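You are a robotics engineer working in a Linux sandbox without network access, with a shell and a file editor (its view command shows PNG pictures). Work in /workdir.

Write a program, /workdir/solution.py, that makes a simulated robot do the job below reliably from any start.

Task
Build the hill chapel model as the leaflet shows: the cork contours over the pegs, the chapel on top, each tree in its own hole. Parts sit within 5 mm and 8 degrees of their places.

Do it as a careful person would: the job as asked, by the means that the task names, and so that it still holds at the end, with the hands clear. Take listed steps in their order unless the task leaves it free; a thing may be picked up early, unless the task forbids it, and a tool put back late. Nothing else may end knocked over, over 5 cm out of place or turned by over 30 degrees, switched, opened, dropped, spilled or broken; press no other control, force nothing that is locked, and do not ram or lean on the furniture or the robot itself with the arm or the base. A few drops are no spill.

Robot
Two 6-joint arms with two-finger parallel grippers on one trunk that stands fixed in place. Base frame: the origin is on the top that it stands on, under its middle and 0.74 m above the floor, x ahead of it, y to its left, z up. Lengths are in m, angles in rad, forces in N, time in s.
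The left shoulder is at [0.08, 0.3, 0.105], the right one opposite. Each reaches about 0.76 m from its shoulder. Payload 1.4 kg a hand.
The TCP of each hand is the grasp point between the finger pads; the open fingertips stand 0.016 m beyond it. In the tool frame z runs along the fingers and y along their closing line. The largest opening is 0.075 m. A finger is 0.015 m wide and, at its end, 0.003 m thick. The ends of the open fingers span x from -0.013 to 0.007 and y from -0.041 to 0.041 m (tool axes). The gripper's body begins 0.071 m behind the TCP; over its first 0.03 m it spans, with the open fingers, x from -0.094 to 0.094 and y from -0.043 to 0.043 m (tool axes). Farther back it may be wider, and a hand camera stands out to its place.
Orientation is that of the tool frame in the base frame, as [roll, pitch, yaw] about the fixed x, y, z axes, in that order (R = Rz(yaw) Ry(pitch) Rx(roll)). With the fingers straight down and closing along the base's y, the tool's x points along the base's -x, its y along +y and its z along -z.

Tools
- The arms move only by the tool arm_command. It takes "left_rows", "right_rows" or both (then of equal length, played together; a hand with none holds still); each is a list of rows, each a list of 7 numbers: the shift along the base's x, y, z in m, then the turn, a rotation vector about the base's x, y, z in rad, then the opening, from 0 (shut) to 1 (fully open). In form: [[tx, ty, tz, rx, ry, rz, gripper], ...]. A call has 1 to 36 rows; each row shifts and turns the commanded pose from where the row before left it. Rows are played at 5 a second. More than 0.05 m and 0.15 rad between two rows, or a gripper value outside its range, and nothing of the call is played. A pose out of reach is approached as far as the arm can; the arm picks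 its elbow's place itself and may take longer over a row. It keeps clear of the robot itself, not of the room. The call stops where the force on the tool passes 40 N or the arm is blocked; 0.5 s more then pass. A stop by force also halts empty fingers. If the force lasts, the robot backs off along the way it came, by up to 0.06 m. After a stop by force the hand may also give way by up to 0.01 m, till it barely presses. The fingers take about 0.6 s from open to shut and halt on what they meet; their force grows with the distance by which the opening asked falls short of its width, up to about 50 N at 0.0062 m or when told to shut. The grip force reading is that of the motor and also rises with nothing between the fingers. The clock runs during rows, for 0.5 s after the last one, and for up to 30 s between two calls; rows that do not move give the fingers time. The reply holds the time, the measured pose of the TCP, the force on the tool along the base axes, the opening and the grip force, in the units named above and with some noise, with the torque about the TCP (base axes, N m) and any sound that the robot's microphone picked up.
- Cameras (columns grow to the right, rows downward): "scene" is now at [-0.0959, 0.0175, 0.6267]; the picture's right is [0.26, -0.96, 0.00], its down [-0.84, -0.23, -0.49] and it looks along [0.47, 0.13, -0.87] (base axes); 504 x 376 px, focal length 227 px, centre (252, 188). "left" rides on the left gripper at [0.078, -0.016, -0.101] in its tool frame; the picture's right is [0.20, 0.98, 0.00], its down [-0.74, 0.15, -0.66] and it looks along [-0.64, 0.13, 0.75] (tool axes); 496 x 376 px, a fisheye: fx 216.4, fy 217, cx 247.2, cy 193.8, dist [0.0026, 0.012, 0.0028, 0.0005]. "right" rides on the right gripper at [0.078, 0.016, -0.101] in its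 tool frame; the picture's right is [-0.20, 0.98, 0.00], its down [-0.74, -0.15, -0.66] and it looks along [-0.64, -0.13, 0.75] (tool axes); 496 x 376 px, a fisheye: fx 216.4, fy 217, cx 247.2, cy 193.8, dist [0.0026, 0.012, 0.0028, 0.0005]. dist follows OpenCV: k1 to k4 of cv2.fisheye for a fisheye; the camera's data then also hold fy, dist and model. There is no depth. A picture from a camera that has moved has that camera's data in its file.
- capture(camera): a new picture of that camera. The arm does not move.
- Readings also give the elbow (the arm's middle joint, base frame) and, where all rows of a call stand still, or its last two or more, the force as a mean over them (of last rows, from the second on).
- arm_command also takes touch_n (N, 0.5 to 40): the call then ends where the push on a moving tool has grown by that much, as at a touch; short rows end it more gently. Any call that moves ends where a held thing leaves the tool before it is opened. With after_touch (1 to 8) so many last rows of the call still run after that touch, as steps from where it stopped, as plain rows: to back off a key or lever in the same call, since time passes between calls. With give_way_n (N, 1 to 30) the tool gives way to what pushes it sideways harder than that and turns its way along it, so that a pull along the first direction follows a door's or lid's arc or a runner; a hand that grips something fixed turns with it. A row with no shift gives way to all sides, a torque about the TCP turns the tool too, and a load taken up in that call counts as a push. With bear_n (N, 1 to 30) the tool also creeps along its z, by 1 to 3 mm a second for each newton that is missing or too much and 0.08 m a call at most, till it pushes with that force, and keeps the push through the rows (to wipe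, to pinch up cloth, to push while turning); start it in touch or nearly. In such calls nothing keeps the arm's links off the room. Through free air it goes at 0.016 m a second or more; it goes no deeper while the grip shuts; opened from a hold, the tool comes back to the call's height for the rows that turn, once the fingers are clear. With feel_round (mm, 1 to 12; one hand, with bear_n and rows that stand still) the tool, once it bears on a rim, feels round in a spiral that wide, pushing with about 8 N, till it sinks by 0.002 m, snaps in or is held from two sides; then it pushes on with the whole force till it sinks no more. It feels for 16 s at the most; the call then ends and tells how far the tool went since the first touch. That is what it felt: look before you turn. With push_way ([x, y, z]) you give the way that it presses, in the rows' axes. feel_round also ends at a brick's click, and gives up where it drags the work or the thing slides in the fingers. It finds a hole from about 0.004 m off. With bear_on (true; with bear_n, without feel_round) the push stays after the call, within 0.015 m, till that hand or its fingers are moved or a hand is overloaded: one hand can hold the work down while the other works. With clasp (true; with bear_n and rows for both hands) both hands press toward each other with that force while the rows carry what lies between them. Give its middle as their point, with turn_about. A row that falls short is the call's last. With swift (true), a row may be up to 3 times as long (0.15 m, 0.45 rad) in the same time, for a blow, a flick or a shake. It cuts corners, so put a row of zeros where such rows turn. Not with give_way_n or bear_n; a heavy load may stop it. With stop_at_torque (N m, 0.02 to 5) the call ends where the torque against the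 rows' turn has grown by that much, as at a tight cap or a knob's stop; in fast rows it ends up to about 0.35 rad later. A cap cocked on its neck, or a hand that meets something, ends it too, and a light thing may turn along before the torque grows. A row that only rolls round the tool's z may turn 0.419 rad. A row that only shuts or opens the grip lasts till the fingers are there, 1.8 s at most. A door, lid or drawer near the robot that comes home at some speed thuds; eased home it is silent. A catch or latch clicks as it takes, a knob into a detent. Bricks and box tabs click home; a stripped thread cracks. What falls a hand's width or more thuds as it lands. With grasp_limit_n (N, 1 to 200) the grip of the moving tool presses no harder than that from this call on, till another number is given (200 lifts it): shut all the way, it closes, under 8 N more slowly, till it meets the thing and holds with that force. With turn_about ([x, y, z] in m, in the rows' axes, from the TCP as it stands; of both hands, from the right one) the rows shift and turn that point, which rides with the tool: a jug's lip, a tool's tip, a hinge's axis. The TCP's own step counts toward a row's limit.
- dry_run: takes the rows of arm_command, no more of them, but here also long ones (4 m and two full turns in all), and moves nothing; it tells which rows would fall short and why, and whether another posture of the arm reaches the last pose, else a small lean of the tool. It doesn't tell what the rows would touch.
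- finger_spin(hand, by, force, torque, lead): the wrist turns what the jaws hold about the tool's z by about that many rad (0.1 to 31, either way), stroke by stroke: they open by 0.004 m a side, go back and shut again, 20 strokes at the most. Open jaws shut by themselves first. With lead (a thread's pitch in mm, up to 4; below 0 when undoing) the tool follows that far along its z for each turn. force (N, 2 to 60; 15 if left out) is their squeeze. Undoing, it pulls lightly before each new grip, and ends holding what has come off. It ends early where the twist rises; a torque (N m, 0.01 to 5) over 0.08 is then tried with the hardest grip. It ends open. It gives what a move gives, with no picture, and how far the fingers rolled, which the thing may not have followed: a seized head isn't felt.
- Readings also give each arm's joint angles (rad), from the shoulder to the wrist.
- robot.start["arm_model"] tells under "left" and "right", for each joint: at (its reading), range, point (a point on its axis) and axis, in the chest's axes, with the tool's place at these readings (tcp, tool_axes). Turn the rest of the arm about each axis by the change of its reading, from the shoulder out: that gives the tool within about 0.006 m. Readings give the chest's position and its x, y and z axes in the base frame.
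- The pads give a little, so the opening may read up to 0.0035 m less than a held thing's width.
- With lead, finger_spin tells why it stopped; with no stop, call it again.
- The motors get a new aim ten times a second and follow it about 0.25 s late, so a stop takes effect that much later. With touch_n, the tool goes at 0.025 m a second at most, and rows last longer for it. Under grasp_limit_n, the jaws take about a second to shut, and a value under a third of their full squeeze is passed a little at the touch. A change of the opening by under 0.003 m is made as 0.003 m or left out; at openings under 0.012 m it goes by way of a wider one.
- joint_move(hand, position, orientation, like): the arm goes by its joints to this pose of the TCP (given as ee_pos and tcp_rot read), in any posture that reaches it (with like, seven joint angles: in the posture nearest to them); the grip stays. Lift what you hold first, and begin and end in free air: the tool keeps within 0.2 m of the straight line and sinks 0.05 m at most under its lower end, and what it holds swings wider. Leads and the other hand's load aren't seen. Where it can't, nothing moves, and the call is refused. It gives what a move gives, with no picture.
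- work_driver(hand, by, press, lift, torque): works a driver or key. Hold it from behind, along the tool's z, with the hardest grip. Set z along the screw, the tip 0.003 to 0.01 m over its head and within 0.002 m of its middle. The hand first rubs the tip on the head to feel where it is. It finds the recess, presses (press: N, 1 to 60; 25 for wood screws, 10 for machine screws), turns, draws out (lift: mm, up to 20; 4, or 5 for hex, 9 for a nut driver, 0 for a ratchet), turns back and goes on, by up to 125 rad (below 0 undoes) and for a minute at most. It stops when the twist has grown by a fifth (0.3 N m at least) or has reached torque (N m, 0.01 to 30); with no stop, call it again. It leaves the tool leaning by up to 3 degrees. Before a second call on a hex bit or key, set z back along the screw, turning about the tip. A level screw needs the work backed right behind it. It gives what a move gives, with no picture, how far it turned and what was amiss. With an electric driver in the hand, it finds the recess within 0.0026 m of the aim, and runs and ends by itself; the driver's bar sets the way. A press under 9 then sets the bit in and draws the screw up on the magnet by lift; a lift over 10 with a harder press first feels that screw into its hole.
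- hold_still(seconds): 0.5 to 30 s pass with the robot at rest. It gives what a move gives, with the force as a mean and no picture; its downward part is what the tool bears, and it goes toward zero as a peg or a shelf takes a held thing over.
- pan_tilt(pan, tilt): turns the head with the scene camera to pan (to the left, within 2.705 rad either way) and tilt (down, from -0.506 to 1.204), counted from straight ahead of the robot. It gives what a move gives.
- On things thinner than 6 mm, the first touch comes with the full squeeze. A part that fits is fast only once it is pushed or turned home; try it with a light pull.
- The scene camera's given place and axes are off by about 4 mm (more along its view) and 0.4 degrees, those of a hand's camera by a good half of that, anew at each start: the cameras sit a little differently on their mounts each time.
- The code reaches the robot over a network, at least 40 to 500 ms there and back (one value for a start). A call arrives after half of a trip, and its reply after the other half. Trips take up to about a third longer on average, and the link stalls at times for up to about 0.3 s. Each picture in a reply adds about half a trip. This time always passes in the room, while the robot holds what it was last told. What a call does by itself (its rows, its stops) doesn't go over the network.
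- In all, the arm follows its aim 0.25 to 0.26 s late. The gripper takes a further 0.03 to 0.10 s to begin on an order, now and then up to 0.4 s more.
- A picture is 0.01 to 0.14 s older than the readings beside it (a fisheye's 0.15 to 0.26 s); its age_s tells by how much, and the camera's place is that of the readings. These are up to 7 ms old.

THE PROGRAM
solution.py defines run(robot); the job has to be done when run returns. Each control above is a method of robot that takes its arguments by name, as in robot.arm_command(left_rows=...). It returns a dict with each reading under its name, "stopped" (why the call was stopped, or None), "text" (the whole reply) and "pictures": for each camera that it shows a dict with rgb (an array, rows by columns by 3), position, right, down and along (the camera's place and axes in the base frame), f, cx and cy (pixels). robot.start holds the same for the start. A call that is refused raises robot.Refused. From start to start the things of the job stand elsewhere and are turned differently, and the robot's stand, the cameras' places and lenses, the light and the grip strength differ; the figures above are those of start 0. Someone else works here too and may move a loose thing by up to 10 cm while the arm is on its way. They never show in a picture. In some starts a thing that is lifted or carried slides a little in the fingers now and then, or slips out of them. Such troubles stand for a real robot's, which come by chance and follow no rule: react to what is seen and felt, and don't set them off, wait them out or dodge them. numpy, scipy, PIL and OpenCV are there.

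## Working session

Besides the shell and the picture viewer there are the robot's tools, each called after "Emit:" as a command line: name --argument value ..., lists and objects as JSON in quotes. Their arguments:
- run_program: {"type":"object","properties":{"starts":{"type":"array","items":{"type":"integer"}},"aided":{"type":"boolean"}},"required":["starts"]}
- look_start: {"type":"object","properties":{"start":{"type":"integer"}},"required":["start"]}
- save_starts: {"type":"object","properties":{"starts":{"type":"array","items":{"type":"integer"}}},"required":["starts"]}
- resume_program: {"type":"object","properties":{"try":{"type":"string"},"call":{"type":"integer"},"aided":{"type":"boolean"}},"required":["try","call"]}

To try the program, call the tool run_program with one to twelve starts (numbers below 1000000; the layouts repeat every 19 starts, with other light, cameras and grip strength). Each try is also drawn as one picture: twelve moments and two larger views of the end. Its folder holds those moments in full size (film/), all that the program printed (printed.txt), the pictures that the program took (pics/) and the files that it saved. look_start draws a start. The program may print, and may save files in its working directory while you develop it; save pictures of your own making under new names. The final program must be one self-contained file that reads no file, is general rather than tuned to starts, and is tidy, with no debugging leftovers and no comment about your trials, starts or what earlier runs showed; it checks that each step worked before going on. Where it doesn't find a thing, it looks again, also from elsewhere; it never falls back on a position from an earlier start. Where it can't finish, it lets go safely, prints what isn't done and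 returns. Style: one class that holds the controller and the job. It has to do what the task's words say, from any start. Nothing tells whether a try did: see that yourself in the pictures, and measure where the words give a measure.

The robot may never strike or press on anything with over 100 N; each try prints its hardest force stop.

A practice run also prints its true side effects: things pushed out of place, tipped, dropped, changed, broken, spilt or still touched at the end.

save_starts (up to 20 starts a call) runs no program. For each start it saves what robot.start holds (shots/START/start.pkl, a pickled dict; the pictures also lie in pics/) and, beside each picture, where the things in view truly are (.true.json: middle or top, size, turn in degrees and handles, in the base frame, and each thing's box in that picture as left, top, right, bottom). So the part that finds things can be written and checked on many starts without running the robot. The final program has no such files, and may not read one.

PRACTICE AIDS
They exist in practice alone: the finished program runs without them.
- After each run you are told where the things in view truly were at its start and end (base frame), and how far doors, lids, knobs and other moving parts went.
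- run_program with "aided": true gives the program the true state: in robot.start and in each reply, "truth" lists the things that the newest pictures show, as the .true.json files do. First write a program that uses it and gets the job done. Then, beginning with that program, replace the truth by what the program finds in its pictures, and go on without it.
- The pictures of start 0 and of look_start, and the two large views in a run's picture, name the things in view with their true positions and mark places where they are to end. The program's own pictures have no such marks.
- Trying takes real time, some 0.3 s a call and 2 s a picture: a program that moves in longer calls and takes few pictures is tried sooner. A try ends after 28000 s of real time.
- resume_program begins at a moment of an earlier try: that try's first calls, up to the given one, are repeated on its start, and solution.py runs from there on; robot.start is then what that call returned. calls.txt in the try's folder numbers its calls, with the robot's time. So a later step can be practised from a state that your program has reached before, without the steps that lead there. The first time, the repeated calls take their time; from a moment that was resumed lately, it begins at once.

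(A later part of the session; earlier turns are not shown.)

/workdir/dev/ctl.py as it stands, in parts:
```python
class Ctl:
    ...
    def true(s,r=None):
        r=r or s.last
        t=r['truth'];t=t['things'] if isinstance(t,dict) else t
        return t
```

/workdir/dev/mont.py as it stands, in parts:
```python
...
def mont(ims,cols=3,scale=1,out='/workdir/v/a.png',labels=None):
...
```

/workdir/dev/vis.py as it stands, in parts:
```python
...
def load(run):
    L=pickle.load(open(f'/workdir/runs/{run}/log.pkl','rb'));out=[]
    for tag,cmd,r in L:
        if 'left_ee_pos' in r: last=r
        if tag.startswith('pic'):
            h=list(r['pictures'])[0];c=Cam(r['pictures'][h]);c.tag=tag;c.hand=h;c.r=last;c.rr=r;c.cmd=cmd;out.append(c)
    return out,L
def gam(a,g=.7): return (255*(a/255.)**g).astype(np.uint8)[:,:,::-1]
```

```bash
cd /workdir; cat dev/ba.py; cat dev/ba2.py; cat dev/kerr.py; cat dev/mont.py; cat dev/e4.py; python3 -c "
import pickle,numpy as np
np.set_printoptions(precision=5,suppress=True,linewidth=200)
P=pickle.load(open('dev/ba2.pkl','rb'))[0]
for k,v in P.items(): print(k,v)
"
```

```text
from shapes import *
import sys,copy
from scipy import sparse
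from scipy.sparse.linalg import spsolve
DEP=dict(baseboard=['board','pegs'],**{n:[n,'holes']+(['th_'+n,'th_r'] if n in('largest','large') else []) for n in CORKS},**{n:[n] for n in('tower','nave','spire','rack','spruce','birch')})
def bundle(P,sets,sched,fixed=(),intr=True):
    """sets: list of (cams, world). cams have .Te"""
    idx={};n=0
    for k,v in P.items(): idx[k]=n;n+=len(v)
    nshape=n;P0=copy.deepcopy(P)
    for C,W in sets:
        for s in W: s.i=n;n+=3;s.T0=getattr(s,'T0',s.T.copy())
        for c in C: c.i=n;n+=6
        for h in SIDE:
            for c in C:
                if c.hand==h: c.ii=n
            n+=5
    for reach in sched:
        var={}
        for name,keys in DEP.items():
            var[name]=[]
            for k in keys:
                for j in range(len(P[k])):
                    Q=dict(P);Q[k]=P[k].copy();Q[k][j]+=1e-6;var[name].append((idx[k]+j,Solid(name,build(name,Q))))
        rows=[];rr=[];ww=[];who=[]
        for C,W in sets:
            for s in W: s.pieces=build(s.name,P)
            for c in C:
                X=inv(tcp(c.hand,c.r))@c.T
                E=match(c,expect(c,c.Te,W+[hand(c.Te@inv(X),c.r[c.hand+'_opening'])],W),reach);c.E=E
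                m=len(E['r']);J=np.zeros((m,n),np.float32);o=c.Te[:3,3];G=E['G']
                J[:,c.i:c.i+6]=-np.c_[G,np.cross(E['X']-o,G)]
                u=(E['uv']-c.c)/c.f
                if intr: J[:,c.ii:c.ii+5]=np.c_[E['n'],E['n']*u,np.sign(E['dir'][:,0])]
                for k,s in enumerate(W):
                    i=np.flatnonzero(E['who']==k)
                    if not len(i): continue
                    J[i,s.i:s.i+3]=np.c_[G[i,:2],np.cross(E['X'][i]-s.T[:3,3],G[i])[:,2]]
                    eye=inv(s.T)[:3]@[*o,1];A,B=s.segs(eye);f=E['fr'][i,None];g=E['seg'][i];Gl=G[i]@s.T[:3,:3]
                    for col,v in var[s.name]:
                        A2,B2=v.segs(eye)
                        if len(A2)==len(A): J[i,col]=((((A2-A)[g]*(1-f)+(B2-B)[g]*f))*Gl).sum(1)*1e6
                rows.append(sparse.csr_matrix(J).astype(float));rr.append(E['r']);ww.append(E['w']*np.clip(.2/np.linalg.norm(E['X']-o,axis=1),0,1)**2);who+= [W[k].name for k in E['who']]
        J=sparse.vstack(rows).tocsr();r=np.concatenate(rr);w0=np.concatenate(ww);lam=np.zeros(n);e=np.zeros(n)
        for k,v in P.items():
            sl=slice(idx[k],idx[k]+len(v));lam[sl]=(.02 if k in CORKS else .002)**-2;e[sl]=P0[k]-v
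        for k,j in fixed: lam[idx[k]+j]=1e14
        for C,W in sets:
            for s in W:
                lam[s.i:s.i+3]=np.array([.001,.001,.01])**-2*(1e4 if s.name=='baseboard' else 1);e[s.i:s.i+3]=[*(s.T0-s.T)[:2,3],logr(s.T0[:3,:3]@s.T[:3,:3].T)[2]]
            for c in C: lam[c.i:c.i+6]=np.repeat([.01,.05],3)**-2;lam[c.ii:c.ii+5]=1
        lam[lam==0]=1;d=np.zeros(n)
        for sg in np.geomspace(reach/2,max(.35,reach/8),5):
            w=w0/(1+((r-J@d)/sg)**2)**2;d=spsolve((J.T@sparse.diags(w)@J+sparse.diags(lam)).tocsc(),J.T@(w*r)+lam*e)
        for k in P: P[k]=P[k]+d[idx[k]:idx[k]+len(P[k])]
        info=[]
        for C,W in sets:
            for s in W: s.T=twist(s.T,np.array([*d[s.i:s.i+2],0,0,0,d[s.i+2]]),s.T[:3,3].copy())
            for c in C:
                c.Te=twist(c.Te,d[c.i:c.i+6],c.Te[:3,3].copy());c.c=c.c+d[c.ii:c.ii+2];c.f=c.f+d[c.ii+2:c.ii+4]
            info+=[(h,np.r_[c.c,c.f,d[c.ii+4]].round(2)) for h in SIDE for c in [c for c in C if c.hand==h][:1]]
        res=np.abs(r-J@d);ok=w0>0;who=np.array(who)
        print(reach,'med',np.median(res[ok]).round(3),{str(k):float(np.median(res[ok&(who==k)]).round(2)) for k in np.unique(who)} if reach==sched[-1] else '',flush=True)
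    print(info)
def report(P):
    for k,v in P.items():
        if k in CORKS: o=outline(k,v);print(k,o.min(0)*1e3,o.max(0)*1e3,np.ptp(o,axis=0)*1e3)
        else: print(k,(v*1e3).round(2))
if __name__=='__main__':
    P=initial();C,L=load('004_start0');W=world(L[0][2]['truth'],P)
    for c,o in zip(C,pickle.load(open('s1.pkl','rb'))): c.Te=o[0]
    bundle(P,[(C,W)],(6,5,4,3,3,2,2),fixed=[('board',3),('board',4),('holes',0)])
    report(P)
    pickle.dump((P,[c.Te for c in C],[s.T for s in W]),open('ba1.pkl','wb'))
from ba import *
import fit
fit.GAM=float(sys.argv[1])
P,Te,WT=pickle.load(open('ba1.pkl','rb'));C,L=load('004_start0');W=world(L[0][2]['truth'],P)
for c,T in zip(C,Te): c.Te=T
for s,T in zip(W,WT): s.T=T
D,L=load('003_start1');D=D[5:];th=L[0][2]['truth'];th[0].update(centre=[.509,-.013,.046],yaw=4);V=world(th,P)
tg=[s for s in V if s.name in CORKS+['baseboard','tower']]
for c in D:
    X=inv(tcp(c.hand,c.r))@c.T;c.Te,E=camfit(c,lambda T:V+[hand(T@inv(X),.075)],tg,(20,14,9,5,3,2))
bundle(P,[(C,W),(D,V)],(3,2,2),fixed=[('board',3),('board',4),('holes',0),('pegs',0)])
report(P)
pickle.dump((P,[c.Te for c in C],[s.T for s in W],[c.Te for c in D],[s.T for s in V]),open('ba2.pkl','wb'))
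from shapes import *
P,Te,WT=pickle.load(open('ba1.pkl','rb'));C,L=load('004_start0')
def jac(h,q):
    T=fk(h,q);J=np.zeros((6,6))
    for i in range(6):
        d=q.copy();d[i]+=1e-6;U=fk(h,d);J[:,i]=np.r_[U[:3,3]-T[:3,3],logr(U[:3,:3]@T[:3,:3].T)]*1e6
    return J
def torque(h,q):
    def U(q):
        T=fk(h,q);a=q[1];b=a+q[2]-np.pi/2;ze=.264*np.cos(a);zw=ze-FORE*np.sin(b-BEND)
        return 9.81*(1.47*ze*.5+.98*(ze+zw)/2+.47*zw+.4*(T@[-.044,0,-.1663,1])[2]+.7*(T@[-.04,0,-.09,1])[2])
    return np.array([(U(q+e)-U(q-e))/2e-5 for e in np.eye(6)*1e-5])
for h in SIDE:
    I=[i for i,c in enumerate(C) if c.hand==h and len(C)];X=np.mean([inv(tcp(h,C[i].r))@C[i].T for i in I],0);X[:3,:3]=Rot.from_matrix(X[:3,:3]).as_matrix()
    print(h,'X scatter',np.std([(inv(tcp(h,C[i].r))@C[i].T)[:3,3] for i in I],0)*1e3, np.std([logr((inv(tcp(h,C[i].r))@C[i].T)[:3,:3]@X[:3,:3].T) for i in I],0))
    D=[]
    for i in I:
        c=C[i];Tr=c.T@inv(X);q=ik(h,Tr)[0];Tt=Te[i]@inv(X);e=np.r_[Tt[:3,3]-Tr[:3,3],logr(Tt[:3,:3]@Tr[:3,:3].T)]
        D.append((q,Tr,e,jac(h,q),torque(h,q),ik(h,c.cmd[h])[0]-q,ik(h,Tt)[0]-q,q-(joints(h,C[i-1].r) if i else joints(h,L[0][2]))))
    0 and print('dq mean',np.degrees(np.mean([d[6] for d in D],0)),'sd',np.degrees(np.std([d[6] for d in D],0)))
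    0 and print('cmd-read mean',np.degrees(np.mean([d[5] for d in D],0)),'sd',np.degrees(np.std([d[5] for d in D],0)))
    def skew(v): return np.array([[0,-v[2],v[1]],[v[2],0,-v[0]],[-v[1],v[0],0]])
    F=dict(off=lambda d:d[3],mount=lambda d:np.kron(np.eye(2),d[1][:3,:3]),base=lambda d:np.block([[np.eye(3),-skew(d[1][:3,3])],[np.zeros((3,3)),np.eye(3)]]),
      grav=lambda d:(d[3]*d[4])[:,1:],sgn=lambda d:(d[3]*np.tanh(d[4]/.05))[:,3:],lag=lambda d:d[3]*np.tanh(d[5]/.002),lin=lambda d:d[3]*d[5],mov=lambda d:d[3]*np.tanh(d[7]/.01),bt=lambda d:np.eye(6)[:,:3],gain=lambda d:d[3]*d[0],sin=lambda d:np.c_[d[3]*np.sin(d[0]),d[3]*np.cos(d[0])])
    Wt=np.repeat([1e3,1/.005],3)
    B=['off','mount']
    for keys in (B+['bt'],B+['bt','lag'],B+['bt','lin'],B+['bt','mov'],B+['bt','mov','grav'],B+['bt','lag','grav'],B+['bt','mov','lag','grav'],B+['bt','mov','lin','grav'],B+['base','mov','grav'],B+['bt','mov','grav','gain'],B+['bt','mov','grav','sgn']):
        A=np.vstack([np.hstack([F[k](d) for k in keys])*Wt[:,None] for d in D]);y=np.concatenate([d[2]*Wt for d in D])
        x=np.linalg.solve(A.T@A+np.eye(A.shape[1])*100,A.T@y);r=(y-A@x).reshape(-1,6)/Wt
        print('+'.join(keys),(r.std(0)[:3]*1e3).round(2),np.degrees(r.std(0)[3:]).round(2))
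        if keys in(B+['bt','mov','grav'],B+['bt','mov','lag','grav']):
            j=0
            for k in keys: m=F[k](D[0]).shape[1];print('     ',k,(x[j:j+m]*1e3).round(1));j+=m
import sys,cv2,numpy as np
def mont(ims,cols=3,scale=1,out='/workdir/v/a.png',labels=None):
    ims=[cv2.resize(i,None,fx=scale,fy=scale,interpolation=cv2.INTER_CUBIC) if scale!=1 else i.copy() for i in ims]
    H=max(i.shape[0] for i in ims);W=max(i.shape[1] for i in ims)
    ims=[cv2.copyMakeBorder(i,0,H-i.shape[0],0,W-i.shape[1],cv2.BORDER_CONSTANT) for i in ims]
    if labels:
        for i,l in zip(ims,labels): cv2.putText(i,str(l),(3,14),0,.5,(0,255,255),1)
    while len(ims)%cols: ims.append(np.zeros_like(ims[0]))
    cv2.imwrite(out,np.vstack([np.hstack(ims[i:i+cols]) for i in range(0,len(ims),cols)]))
def run(robot):
    c=Ctl(robot);h='left';out=[]
    for T in (pose(toolR(.6,.3),[.38,.25,.14]),pose(toolR(.1,.6),[.62,.33,.10])):
        c.jmove(h,T);q0=ik(h,T)[0];seq=[0]*3+list(np.arange(1,13)*.003)+[.036]*3+list(.036-np.arange(1,25)*.003)+[-.036]*2+[0,0,.02,0,-.02,0]
        for d in seq:
            r=c.play(h,[fk(h,q0+d*np.array([.5,1,-1,1,1,1]))]);out.append((d,r['time'],ik(h,tcp(h,r))[0]-q0,joints(h,r)-q0,r[h+'_contact_force']))
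        for k in range(3):
            r=robot.hold_still(seconds=3);out.append((d,r['time'],ik(h,tcp(h,r))[0]-q0,joints(h,r)-q0,r[h+'_contact_force']))
    pickle.dump(out,open('o.pkl','wb'))
largest [ 1.01155 -0.02137  0.02646 -0.00423  0.00146  0.02601  0.03716 -0.00882  0.00086  0.02076 -0.01014 -0.00012  0.00179 -0.00031 -0.00045 -0.00064 -0.00014 -0.00016 -0.00004]
large [ 1.02312 -0.03605  0.01688 -0.00207  0.0022   0.01931  0.0298  -0.0227  -0.00121  0.01831 -0.00839 -0.00118  0.00134 -0.00049 -0.0004  -0.00135  0.       0.00014  0.00002]
medium [ 1.03346 -0.01767  0.00086 -0.00225  0.00073  0.01467  0.02287 -0.03542 -0.00091  0.01429 -0.0062  -0.00035  0.00036 -0.0005  -0.00031 -0.00096  0.00006 -0.00006  0.00022]
small [ 1.05297 -0.00664  0.00057 -0.00061  0.00007  0.01019  0.01546 -0.04697  0.00007  0.01021 -0.00446  0.0003   0.00032 -0.00011 -0.00036 -0.00011 -0.00021 -0.0001   0.00014]
smallest [ 1.0534  -0.02542  0.0007   0.00129  0.00028  0.00275  0.00777 -0.05645 -0.00045  0.00871 -0.00276 -0.0002   0.00039  0.00014 -0.00024  0.00104 -0.00009 -0.00015  0.00001]
board [ 0.04032 -0.01823  0.02942  0.25     0.176  ]
pegs [-0.02007  0.00996  0.01007  0.02817  0.01601  0.01005  0.09225  0.00164  0.00287]
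holes [-0.0225   0.01084  0.01084  0.02554  0.01689  0.01089  0.02705  0.03208]
th_largest [ 0.13903 -0.02482  0.04863 -0.08568]
th_large [ 0.11244  0.01262  0.08807 -0.05021 -0.0183  -0.0614 ]
th_r [0.00275]
tower [0.0281  0.05813 0.01011 0.06584 0.00152]
nave [0.0649  0.03388 0.02614 0.04397 0.06496 0.03388]
spire [0.02809 0.01086 0.05244]
rack [0.22077 0.02602 0.02   ]
spruce [0.00395 0.00984 0.01001 0.01002 0.00758 0.00604 0.00498 0.00283 0.00071 0.02414 0.00272]
birch [0.00394 0.00923 0.01063 0.01106 0.01101 0.00934 0.00705 0.00338 0.02179 0.00256]
```

View /workdir/start0/pics/000_scene.png

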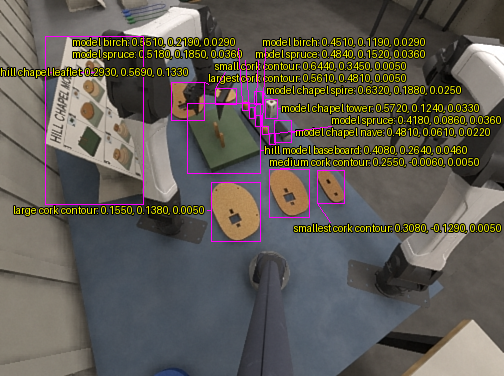

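```bash
cd /workdir; ls runs runs/004_start0 | head -40; ls runs/004_start0/pics | head -20; cd dev; python3 -c "
from vis import *
C,L=load('004_start0')
ims=[gam(C[i].rgb,.8) for i in (3,14,30,47,62,80)]
mont(ims,3,1,'/workdir/v/c01.png',[3,14,30,47,62,80])
"
```

```text
runs:
002_start1
003_start1
004_start0
005_start0
006_start0

runs/004_start0:
calls.txt
film
film.png
log.pkl
pics
printed.txt
solution.py
000_left.json
000_left.png
000_right.json
000_right.png
000_scene.json
000_scene.png
003_left.json
003_left.png
007_left.json
007_left.png
011_left.json
011_left.png
014_left.json
014_left.png
018_left.json
018_left.png
022_left.json
022_left.png
025_left.json
025_left.png
```

View /workdir/v/c01.png

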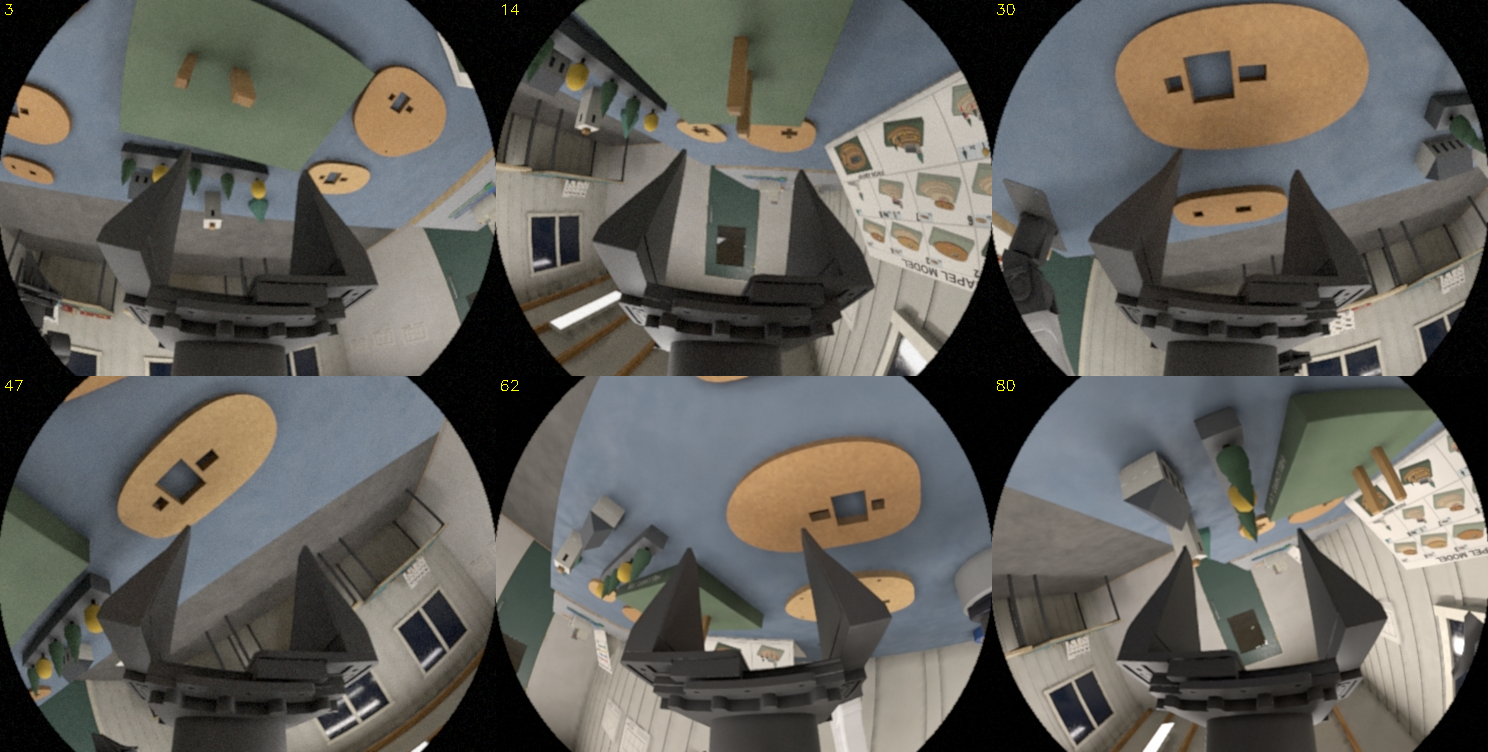

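```bash
cd /workdir/dev; python3 -c "
from vis import *
o=pickle.load(open('../runs/006_start0/o.pkl','rb'))
s=np.array([.5,1,-1,1,1,1])
for d,t,q,q2,f in o[:52]: print('%6.1f'%(d*1e3),'%5.1f'%t,(q*s/np.abs(s)*1e3).round(1),np.round(f,1))
C,L=load('004_start0')
r=C[3].r;print({k:v for k,v in r.items() if k.startswith('left')});print({k:v for k,v in C[3].rr['pictures']['left'].items() if k!='rgb'})
import json,glob
for i in range(19):
    S=pickle.load(open(f'../shots/{i}/start.pkl','rb'));t={}
    for f in glob.glob(f'../shots/{i}/**/*.true.json',recursive=True):
        j=json.load(open(f));j=j['things'] if isinstance(j,dict) else j
        for x in j: t[(x['name'],tuple(x['centre']))]=x
    tr=sorted([(k[1][0],k[0][6]) for k in t if 'spruce' in k[0] or 'birch' in k[0]]);print(i,''.join(b for a,b in tr),len(t),S['head pan, tilt'],end=' | ')
"
```

```text
   0.0   2.8 [ 5.1 12.4  9.8  7.1 -7.3  6.2] [3.8 1.1 2.3]
   0.0   3.7 [ 5.1 12.   9.3  7.1 -7.3  6.2] [ 2.6 -0.3  2. ]
   0.0   4.6 [ 5.1 12.   9.3  7.1 -7.3  6.2] [ 3.7 -0.2  1.1]
   3.0   5.5 [ 5.7 13.3 10.4  8.6 -4.   7.4] [ 0.4 -0.1 -0.9]
   6.0   6.4 [ 5.4 12.1  9.   7.2 -3.8  6.3] [ 0.2  0.8 -0.2]
   9.0   7.3 [ 6.8 11.7  9.2  8.   0.9  7.6] [1.6 0.3 0.6]
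  12.0   8.2 [ 7.7 12.7  9.8 11.   1.6  7.8] [-0.9  1.1 -0.4]
  15.0   9.1 [ 6.6 12.8  9.9 14.5  8.4 12.7] [-4.   0.8 -3.4]
  18.0  10.0 [ 9.5 13.2 10.4 13.9  7.8 15.6] [-2.8  0.4 -1.4]
  21.0  10.8 [ 7.6 14.6 13.5 18.5 17.  16. ] [-3.4  0.5 -1.9]
  24.0  11.7 [ 9.5 17.2 15.9 20.9 16.9 16.3] [-3.   0.5 -3. ]
  27.0  12.6 [ 9.6 17.7 17.5 23.  21.2 19.9] [-5.7  2.6 -3.7]
  30.0  13.5 [11.4 17.5 17.5 23.6 24.6 20.5] [-2.3  0.2 -1.2]
  33.0  14.4 [11.1 28.2 27.4 34.  28.6 27.5] [-4.1 -0.2 -2. ]
  36.0  15.3 [13.9 28.  28.6 32.  28.3 32.7] [-4.1 -0.4 -1.8]
  36.0  16.2 [14.6 27.8 28.3 31.3 27.5 32.6] [-3.6  0.  -1.3]
  36.0  17.1 [14.6 27.8 28.7 31.7 27.5 32.6] [-3.2 -0.5 -2. ]
  36.0  18.0 [14.7 28.2 29.2 31.8 27.5 32.6] [-2.3  0.1 -1.1]
  33.0  18.9 [14.7 28.1 28.7 31.4 27.5 32.6] [-3.  -0.1 -1.8]
  30.0  19.8 [14.7 28.2 29.2 31.8 27.5 32.6] [-1.2 -0.5 -1. ]
  27.0  20.7 [13.4 28.5 29.5 32.1 27.8 31.4] [-2.  -0.3 -0.4]
  24.0  21.6 [12.5 27.1 28.1 25.9 26.4 26. ] [ 2.7 -0.2  2.3]
  21.0  22.5 [ 9.8 28.2 29.  26.3 27.  23.3] [ 1.1 -0.5  1.1]
  18.0  23.4 [ 9.5 28.1 28.9 24.6 26.6 21.4] [ 2.4 -0.9  1.7]
  15.0  24.3 [10.8 26.5 26.9 23.7 15.3 21.2] [4.1 0.  2.3]
  12.0  25.2 [10.6 22.4 22.1 20.6 15.8 22.4] [ 2.6 -0.9  2.4]
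   9.0  26.1 [ 9.9 20.4 20.5 16.1 10.2 18. ] [ 4.7 -1.1  2.8]
   6.0  27.0 [ 6.6 18.9 17.6 15.4 10.8 14.7] [ 2.4 -0.5  1.3]
   3.0  27.9 [ 6.6 13.  11.2 10.6  6.   7. ] [ 3.2 -0.6  0.9]
  -0.0  28.8 [ 3.4 15.  12.3 10.4  6.6  3.8] [0.1 0.3 0.2]
  -3.0  29.6 [3.3 7.2 3.1 2.9 0.  5. ] [ 3.1 -0.6  1.4]
  -6.0  30.5 [1.7 7.4 3.4 3.7 0.8 1.4] [ 2.7 -0.2  0.9]
  -9.0  31.5 [-2.7  6.9  3.1  1.  -2.3 -4.1] [ 2.7 -0.3  1.9]
 -12.0  32.4 [-1.9  1.8 -1.  -5.9 -7.8 -1.8] [ 3.1 -0.8  0.8]
 -15.0  33.2 [ -2.9  -3.9  -6.   -8.8  -9.8 -11.6] [ 5.5 -0.5  3.6]
 -18.0  34.1 [ -6.5 -11.2 -15.  -16.2 -15.5 -14. ] [ 4.  -1.2  1.6]
 -21.0  35.0 [ -7.8 -10.7 -14.5 -15.4 -14.7 -17.2] [0.7 0.4 0.1]
 -24.0  36.0 [ -8.3 -15.9 -20.4 -22.1 -20.6 -18.5] [ 3.2 -0.5  1.6]
 -27.0  36.9 [-11.4 -15.1 -20.3 -22.2 -19.9 -21.6] [1.6 0.4 0.8]
 -30.0  37.8 [-10.8 -18.1 -21.8 -26.3 -25.6 -20.8] [ 3.2 -0.1  1.2]
 -33.0  38.6 [-13.  -19.7 -23.6 -26.4 -23.9 -24.9] [3.4 0.  1.4]
 -36.0  39.5 [-15.4 -22.  -22.9 -27.  -28.5 -28.5] [ 3.2 -0.6  2. ]
 -36.0  40.4 [-15.4 -22.  -22.9 -27.  -28.5 -28.5] [2.8 0.  1.3]
 -36.0  41.3 [-15.4 -22.4 -23.8 -27.4 -28.5 -28.5] [3.1 0.3 0.9]
   0.0  42.2 [-5.4 -6.2 -4.8  1.3 -7.4 -3.8] [-4.7  0.6 -3.6]
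   0.0  43.1 [-5.3 -5.8 -4.4  1.3 -7.4 -3.7] [-3.2  0.6 -2.2]
  20.0  44.0 [ 4.4 11.   7.9 15.  12.2 11.3] [-3.2  0.1 -3.1]
   0.0  44.9 [ 0.9 10.1  6.6  8.1  4.9  1.7] [ 4.3 -0.9  2.4]
 -20.0  45.8 [ -6.1  -8.4 -11.1 -13.3 -10.8 -15.7] [ 3.6 -0.4  2. ]
   0.0  46.7 [-2.2 -6.9 -8.  -5.6 -6.1 -2.7] [-1.1  0.6 -1. ]
   0.0  50.4 [-1.8 -5.7 -6.1 -3.9 -6.5 -4.5] [-1.5  0.8 -0.9]
   0.0  54.1 [-2.5 -6.6 -7.3 -5.5 -5.  -4.8] [-1.3  0.2 -1.6]
{'left_ee_pos': [0.4029, 0.261, 0.1518], 'left_tcp_rot': [3.004, 0.127, 2.531], 'left_contact_force': [-4.4, 0.0, -2.0], 'left_mean force': [-4.3, 0.57, -2.68], 'left_wrist_torque': [0.01, -0.03, -0.03], 'left_opening': 0.075, 'left_grasp_force': 0.1, 'left_joint angles': [0.201, 0.279, 0.0, 1.393, 1.297, 1.648, -0.408], 'left_elbow': [0.1508, 0.2819, 0.3589], "left joints allow a turn about the tool's z of": [1.571, -2.618]}
{'position': array([0.3123, 0.288 , 0.2379]), 'right': array([0.3768, 0.9198, 0.1091]), 'down': array([ 0.5648, -0.3215,  0.7601]), 'along': array([ 0.7342, -0.2247, -0.6406]), 'f': 216.4, 'cx': 247.2, 'cy': 193.8, 'fy': 217.0, 'dist': array([0.0026, 0.012 , 0.0028, 0.0005]), 'model': 'fisheye', 'age_s': 0.223}
0 sbssb 15 [0.265, 1.059] | 1 sbssb 16 [-0.131, 0.99] | 2 sbssb 15 [0.407, 1.075] | 3 sbssb 15 [0.093, 1.051] | 4 sbss 14 [0.29, 0.939] | 5 sbssb 15 [0.255, 1.011] | 6 sbssb 15 [0.086, 1.107] | 7 sbssb 15 [0.202, 1.019] | 8 sbssb 15 [0.178, 1.1] | 9 sbss 14 [0.253, 1.011] | 10 sbssb 15 [0.419, 0.981] | 11 sbssb 15 [0.148, 1.009] | 12 sbssb 15 [0.347, 1.021] | 13 sbssb 15 [0.075, 1.011] | 14 sbssb 15 [-0.387, 1.075] | 15 sbssb 15 [0.206, 1.105] | 16 sbssb 15 [0.168, 1.086] | 17 sbssb 15 [0.37, 1.058] | 18 sbssb 15 [0.239, 1.038] | 
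```

```bash
cd /workdir; df -h . | tail -1; du -sh runs/*; head -12 runs/004_start0/calls.txt | cut -c1-200; cat runs/004_start0/pics/003_left.json; python3 - <<'E'
import json,glob
for i in (1,14,0):
    for f in glob.glob(f'shots/{i}/**/*scene*.true.json',recursive=True):
        j=json.load(open(f));j=j['things'] if isinstance(j,dict) else j
        for x in j:
            if 'tape' in x['name'] or 'leaflet' in x['name']: print(i,x)
E
cd dev; python3 -c "
from vis import *
ims=[gam(pickle.load(open(f'../shots/{i}/start.pkl','rb'))['pictures']['scene']['rgb'],.8) for i in (1,14,3,4,7,10)]
mont(ims,3,1,'/workdir/v/c02.png',[1,14,3,4,7,10])
"
```

```text
/dev/vda        252G  1.6G   80G   2% /
824K	runs/002_start1
20M	runs/003_start1
80M	runs/004_start0
31M	runs/005_start0
4.6M	runs/006_start0
1 3.4 s arm_command
2 4.5 s arm_command
3 4.7 s capture
4 8.7 s arm_command
5 9.8 s arm_command
6 10.0 s capture
7 13.0 s arm_command
8 14.1 s arm_command
9 14.3 s capture
10 16.9 s arm_command
11 18.0 s arm_command
12 18.2 s capture
{"position": [0.3386, 0.1862, 0.2513], "right": [-0.8624, -0.4946, -0.1084], "down": [-0.4481, 0.6458, 0.6182], "along": [-0.2358, 0.5817, -0.7785], "f": 216.4, "cx": 247.2, "cy": 193.8, "fy": 217.0, "dist": [0.0026, 0.012, 0.0028, 0.0005], "model": "fisheye", "age_s": 0.209}1 {'name': 'hill chapel leaflet', 'centre': [0.557, 0.231, 0.133], 'size': [0.42, 0.193, 0.265], 'yaw': -20.0, 'tilt': 0, 'foot_top_z': [0.0, 0.265], 'box': [65, 27, 206, 197]}
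1 {'name': 'masking tape', 'centre': [-0.11, 0.31, 0.013], 'size': [0.112, 0.112, 0.025], 'yaw': 0.0, 'tilt': 0, 'foot_top_z': [0.0, 0.025], 'box': [66, 357, 123, 376]}
14 {'name': 'hill chapel leaflet', 'centre': [0.724, 0.195, 0.133], 'size': [0.42, 0.193, 0.265], 'yaw': -11.0, 'tilt': 0, 'foot_top_z': [0.0, 0.265], 'box': [59, 16, 153, 159]}
0 {'name': 'hill chapel leaflet', 'centre': [0.293, 0.569, 0.133], 'size': [0.42, 0.193, 0.265], 'yaw': 31.0, 'tilt': 0, 'foot_top_z': [0.0, 0.265], 'box': [45, 36, 143, 204]}
```

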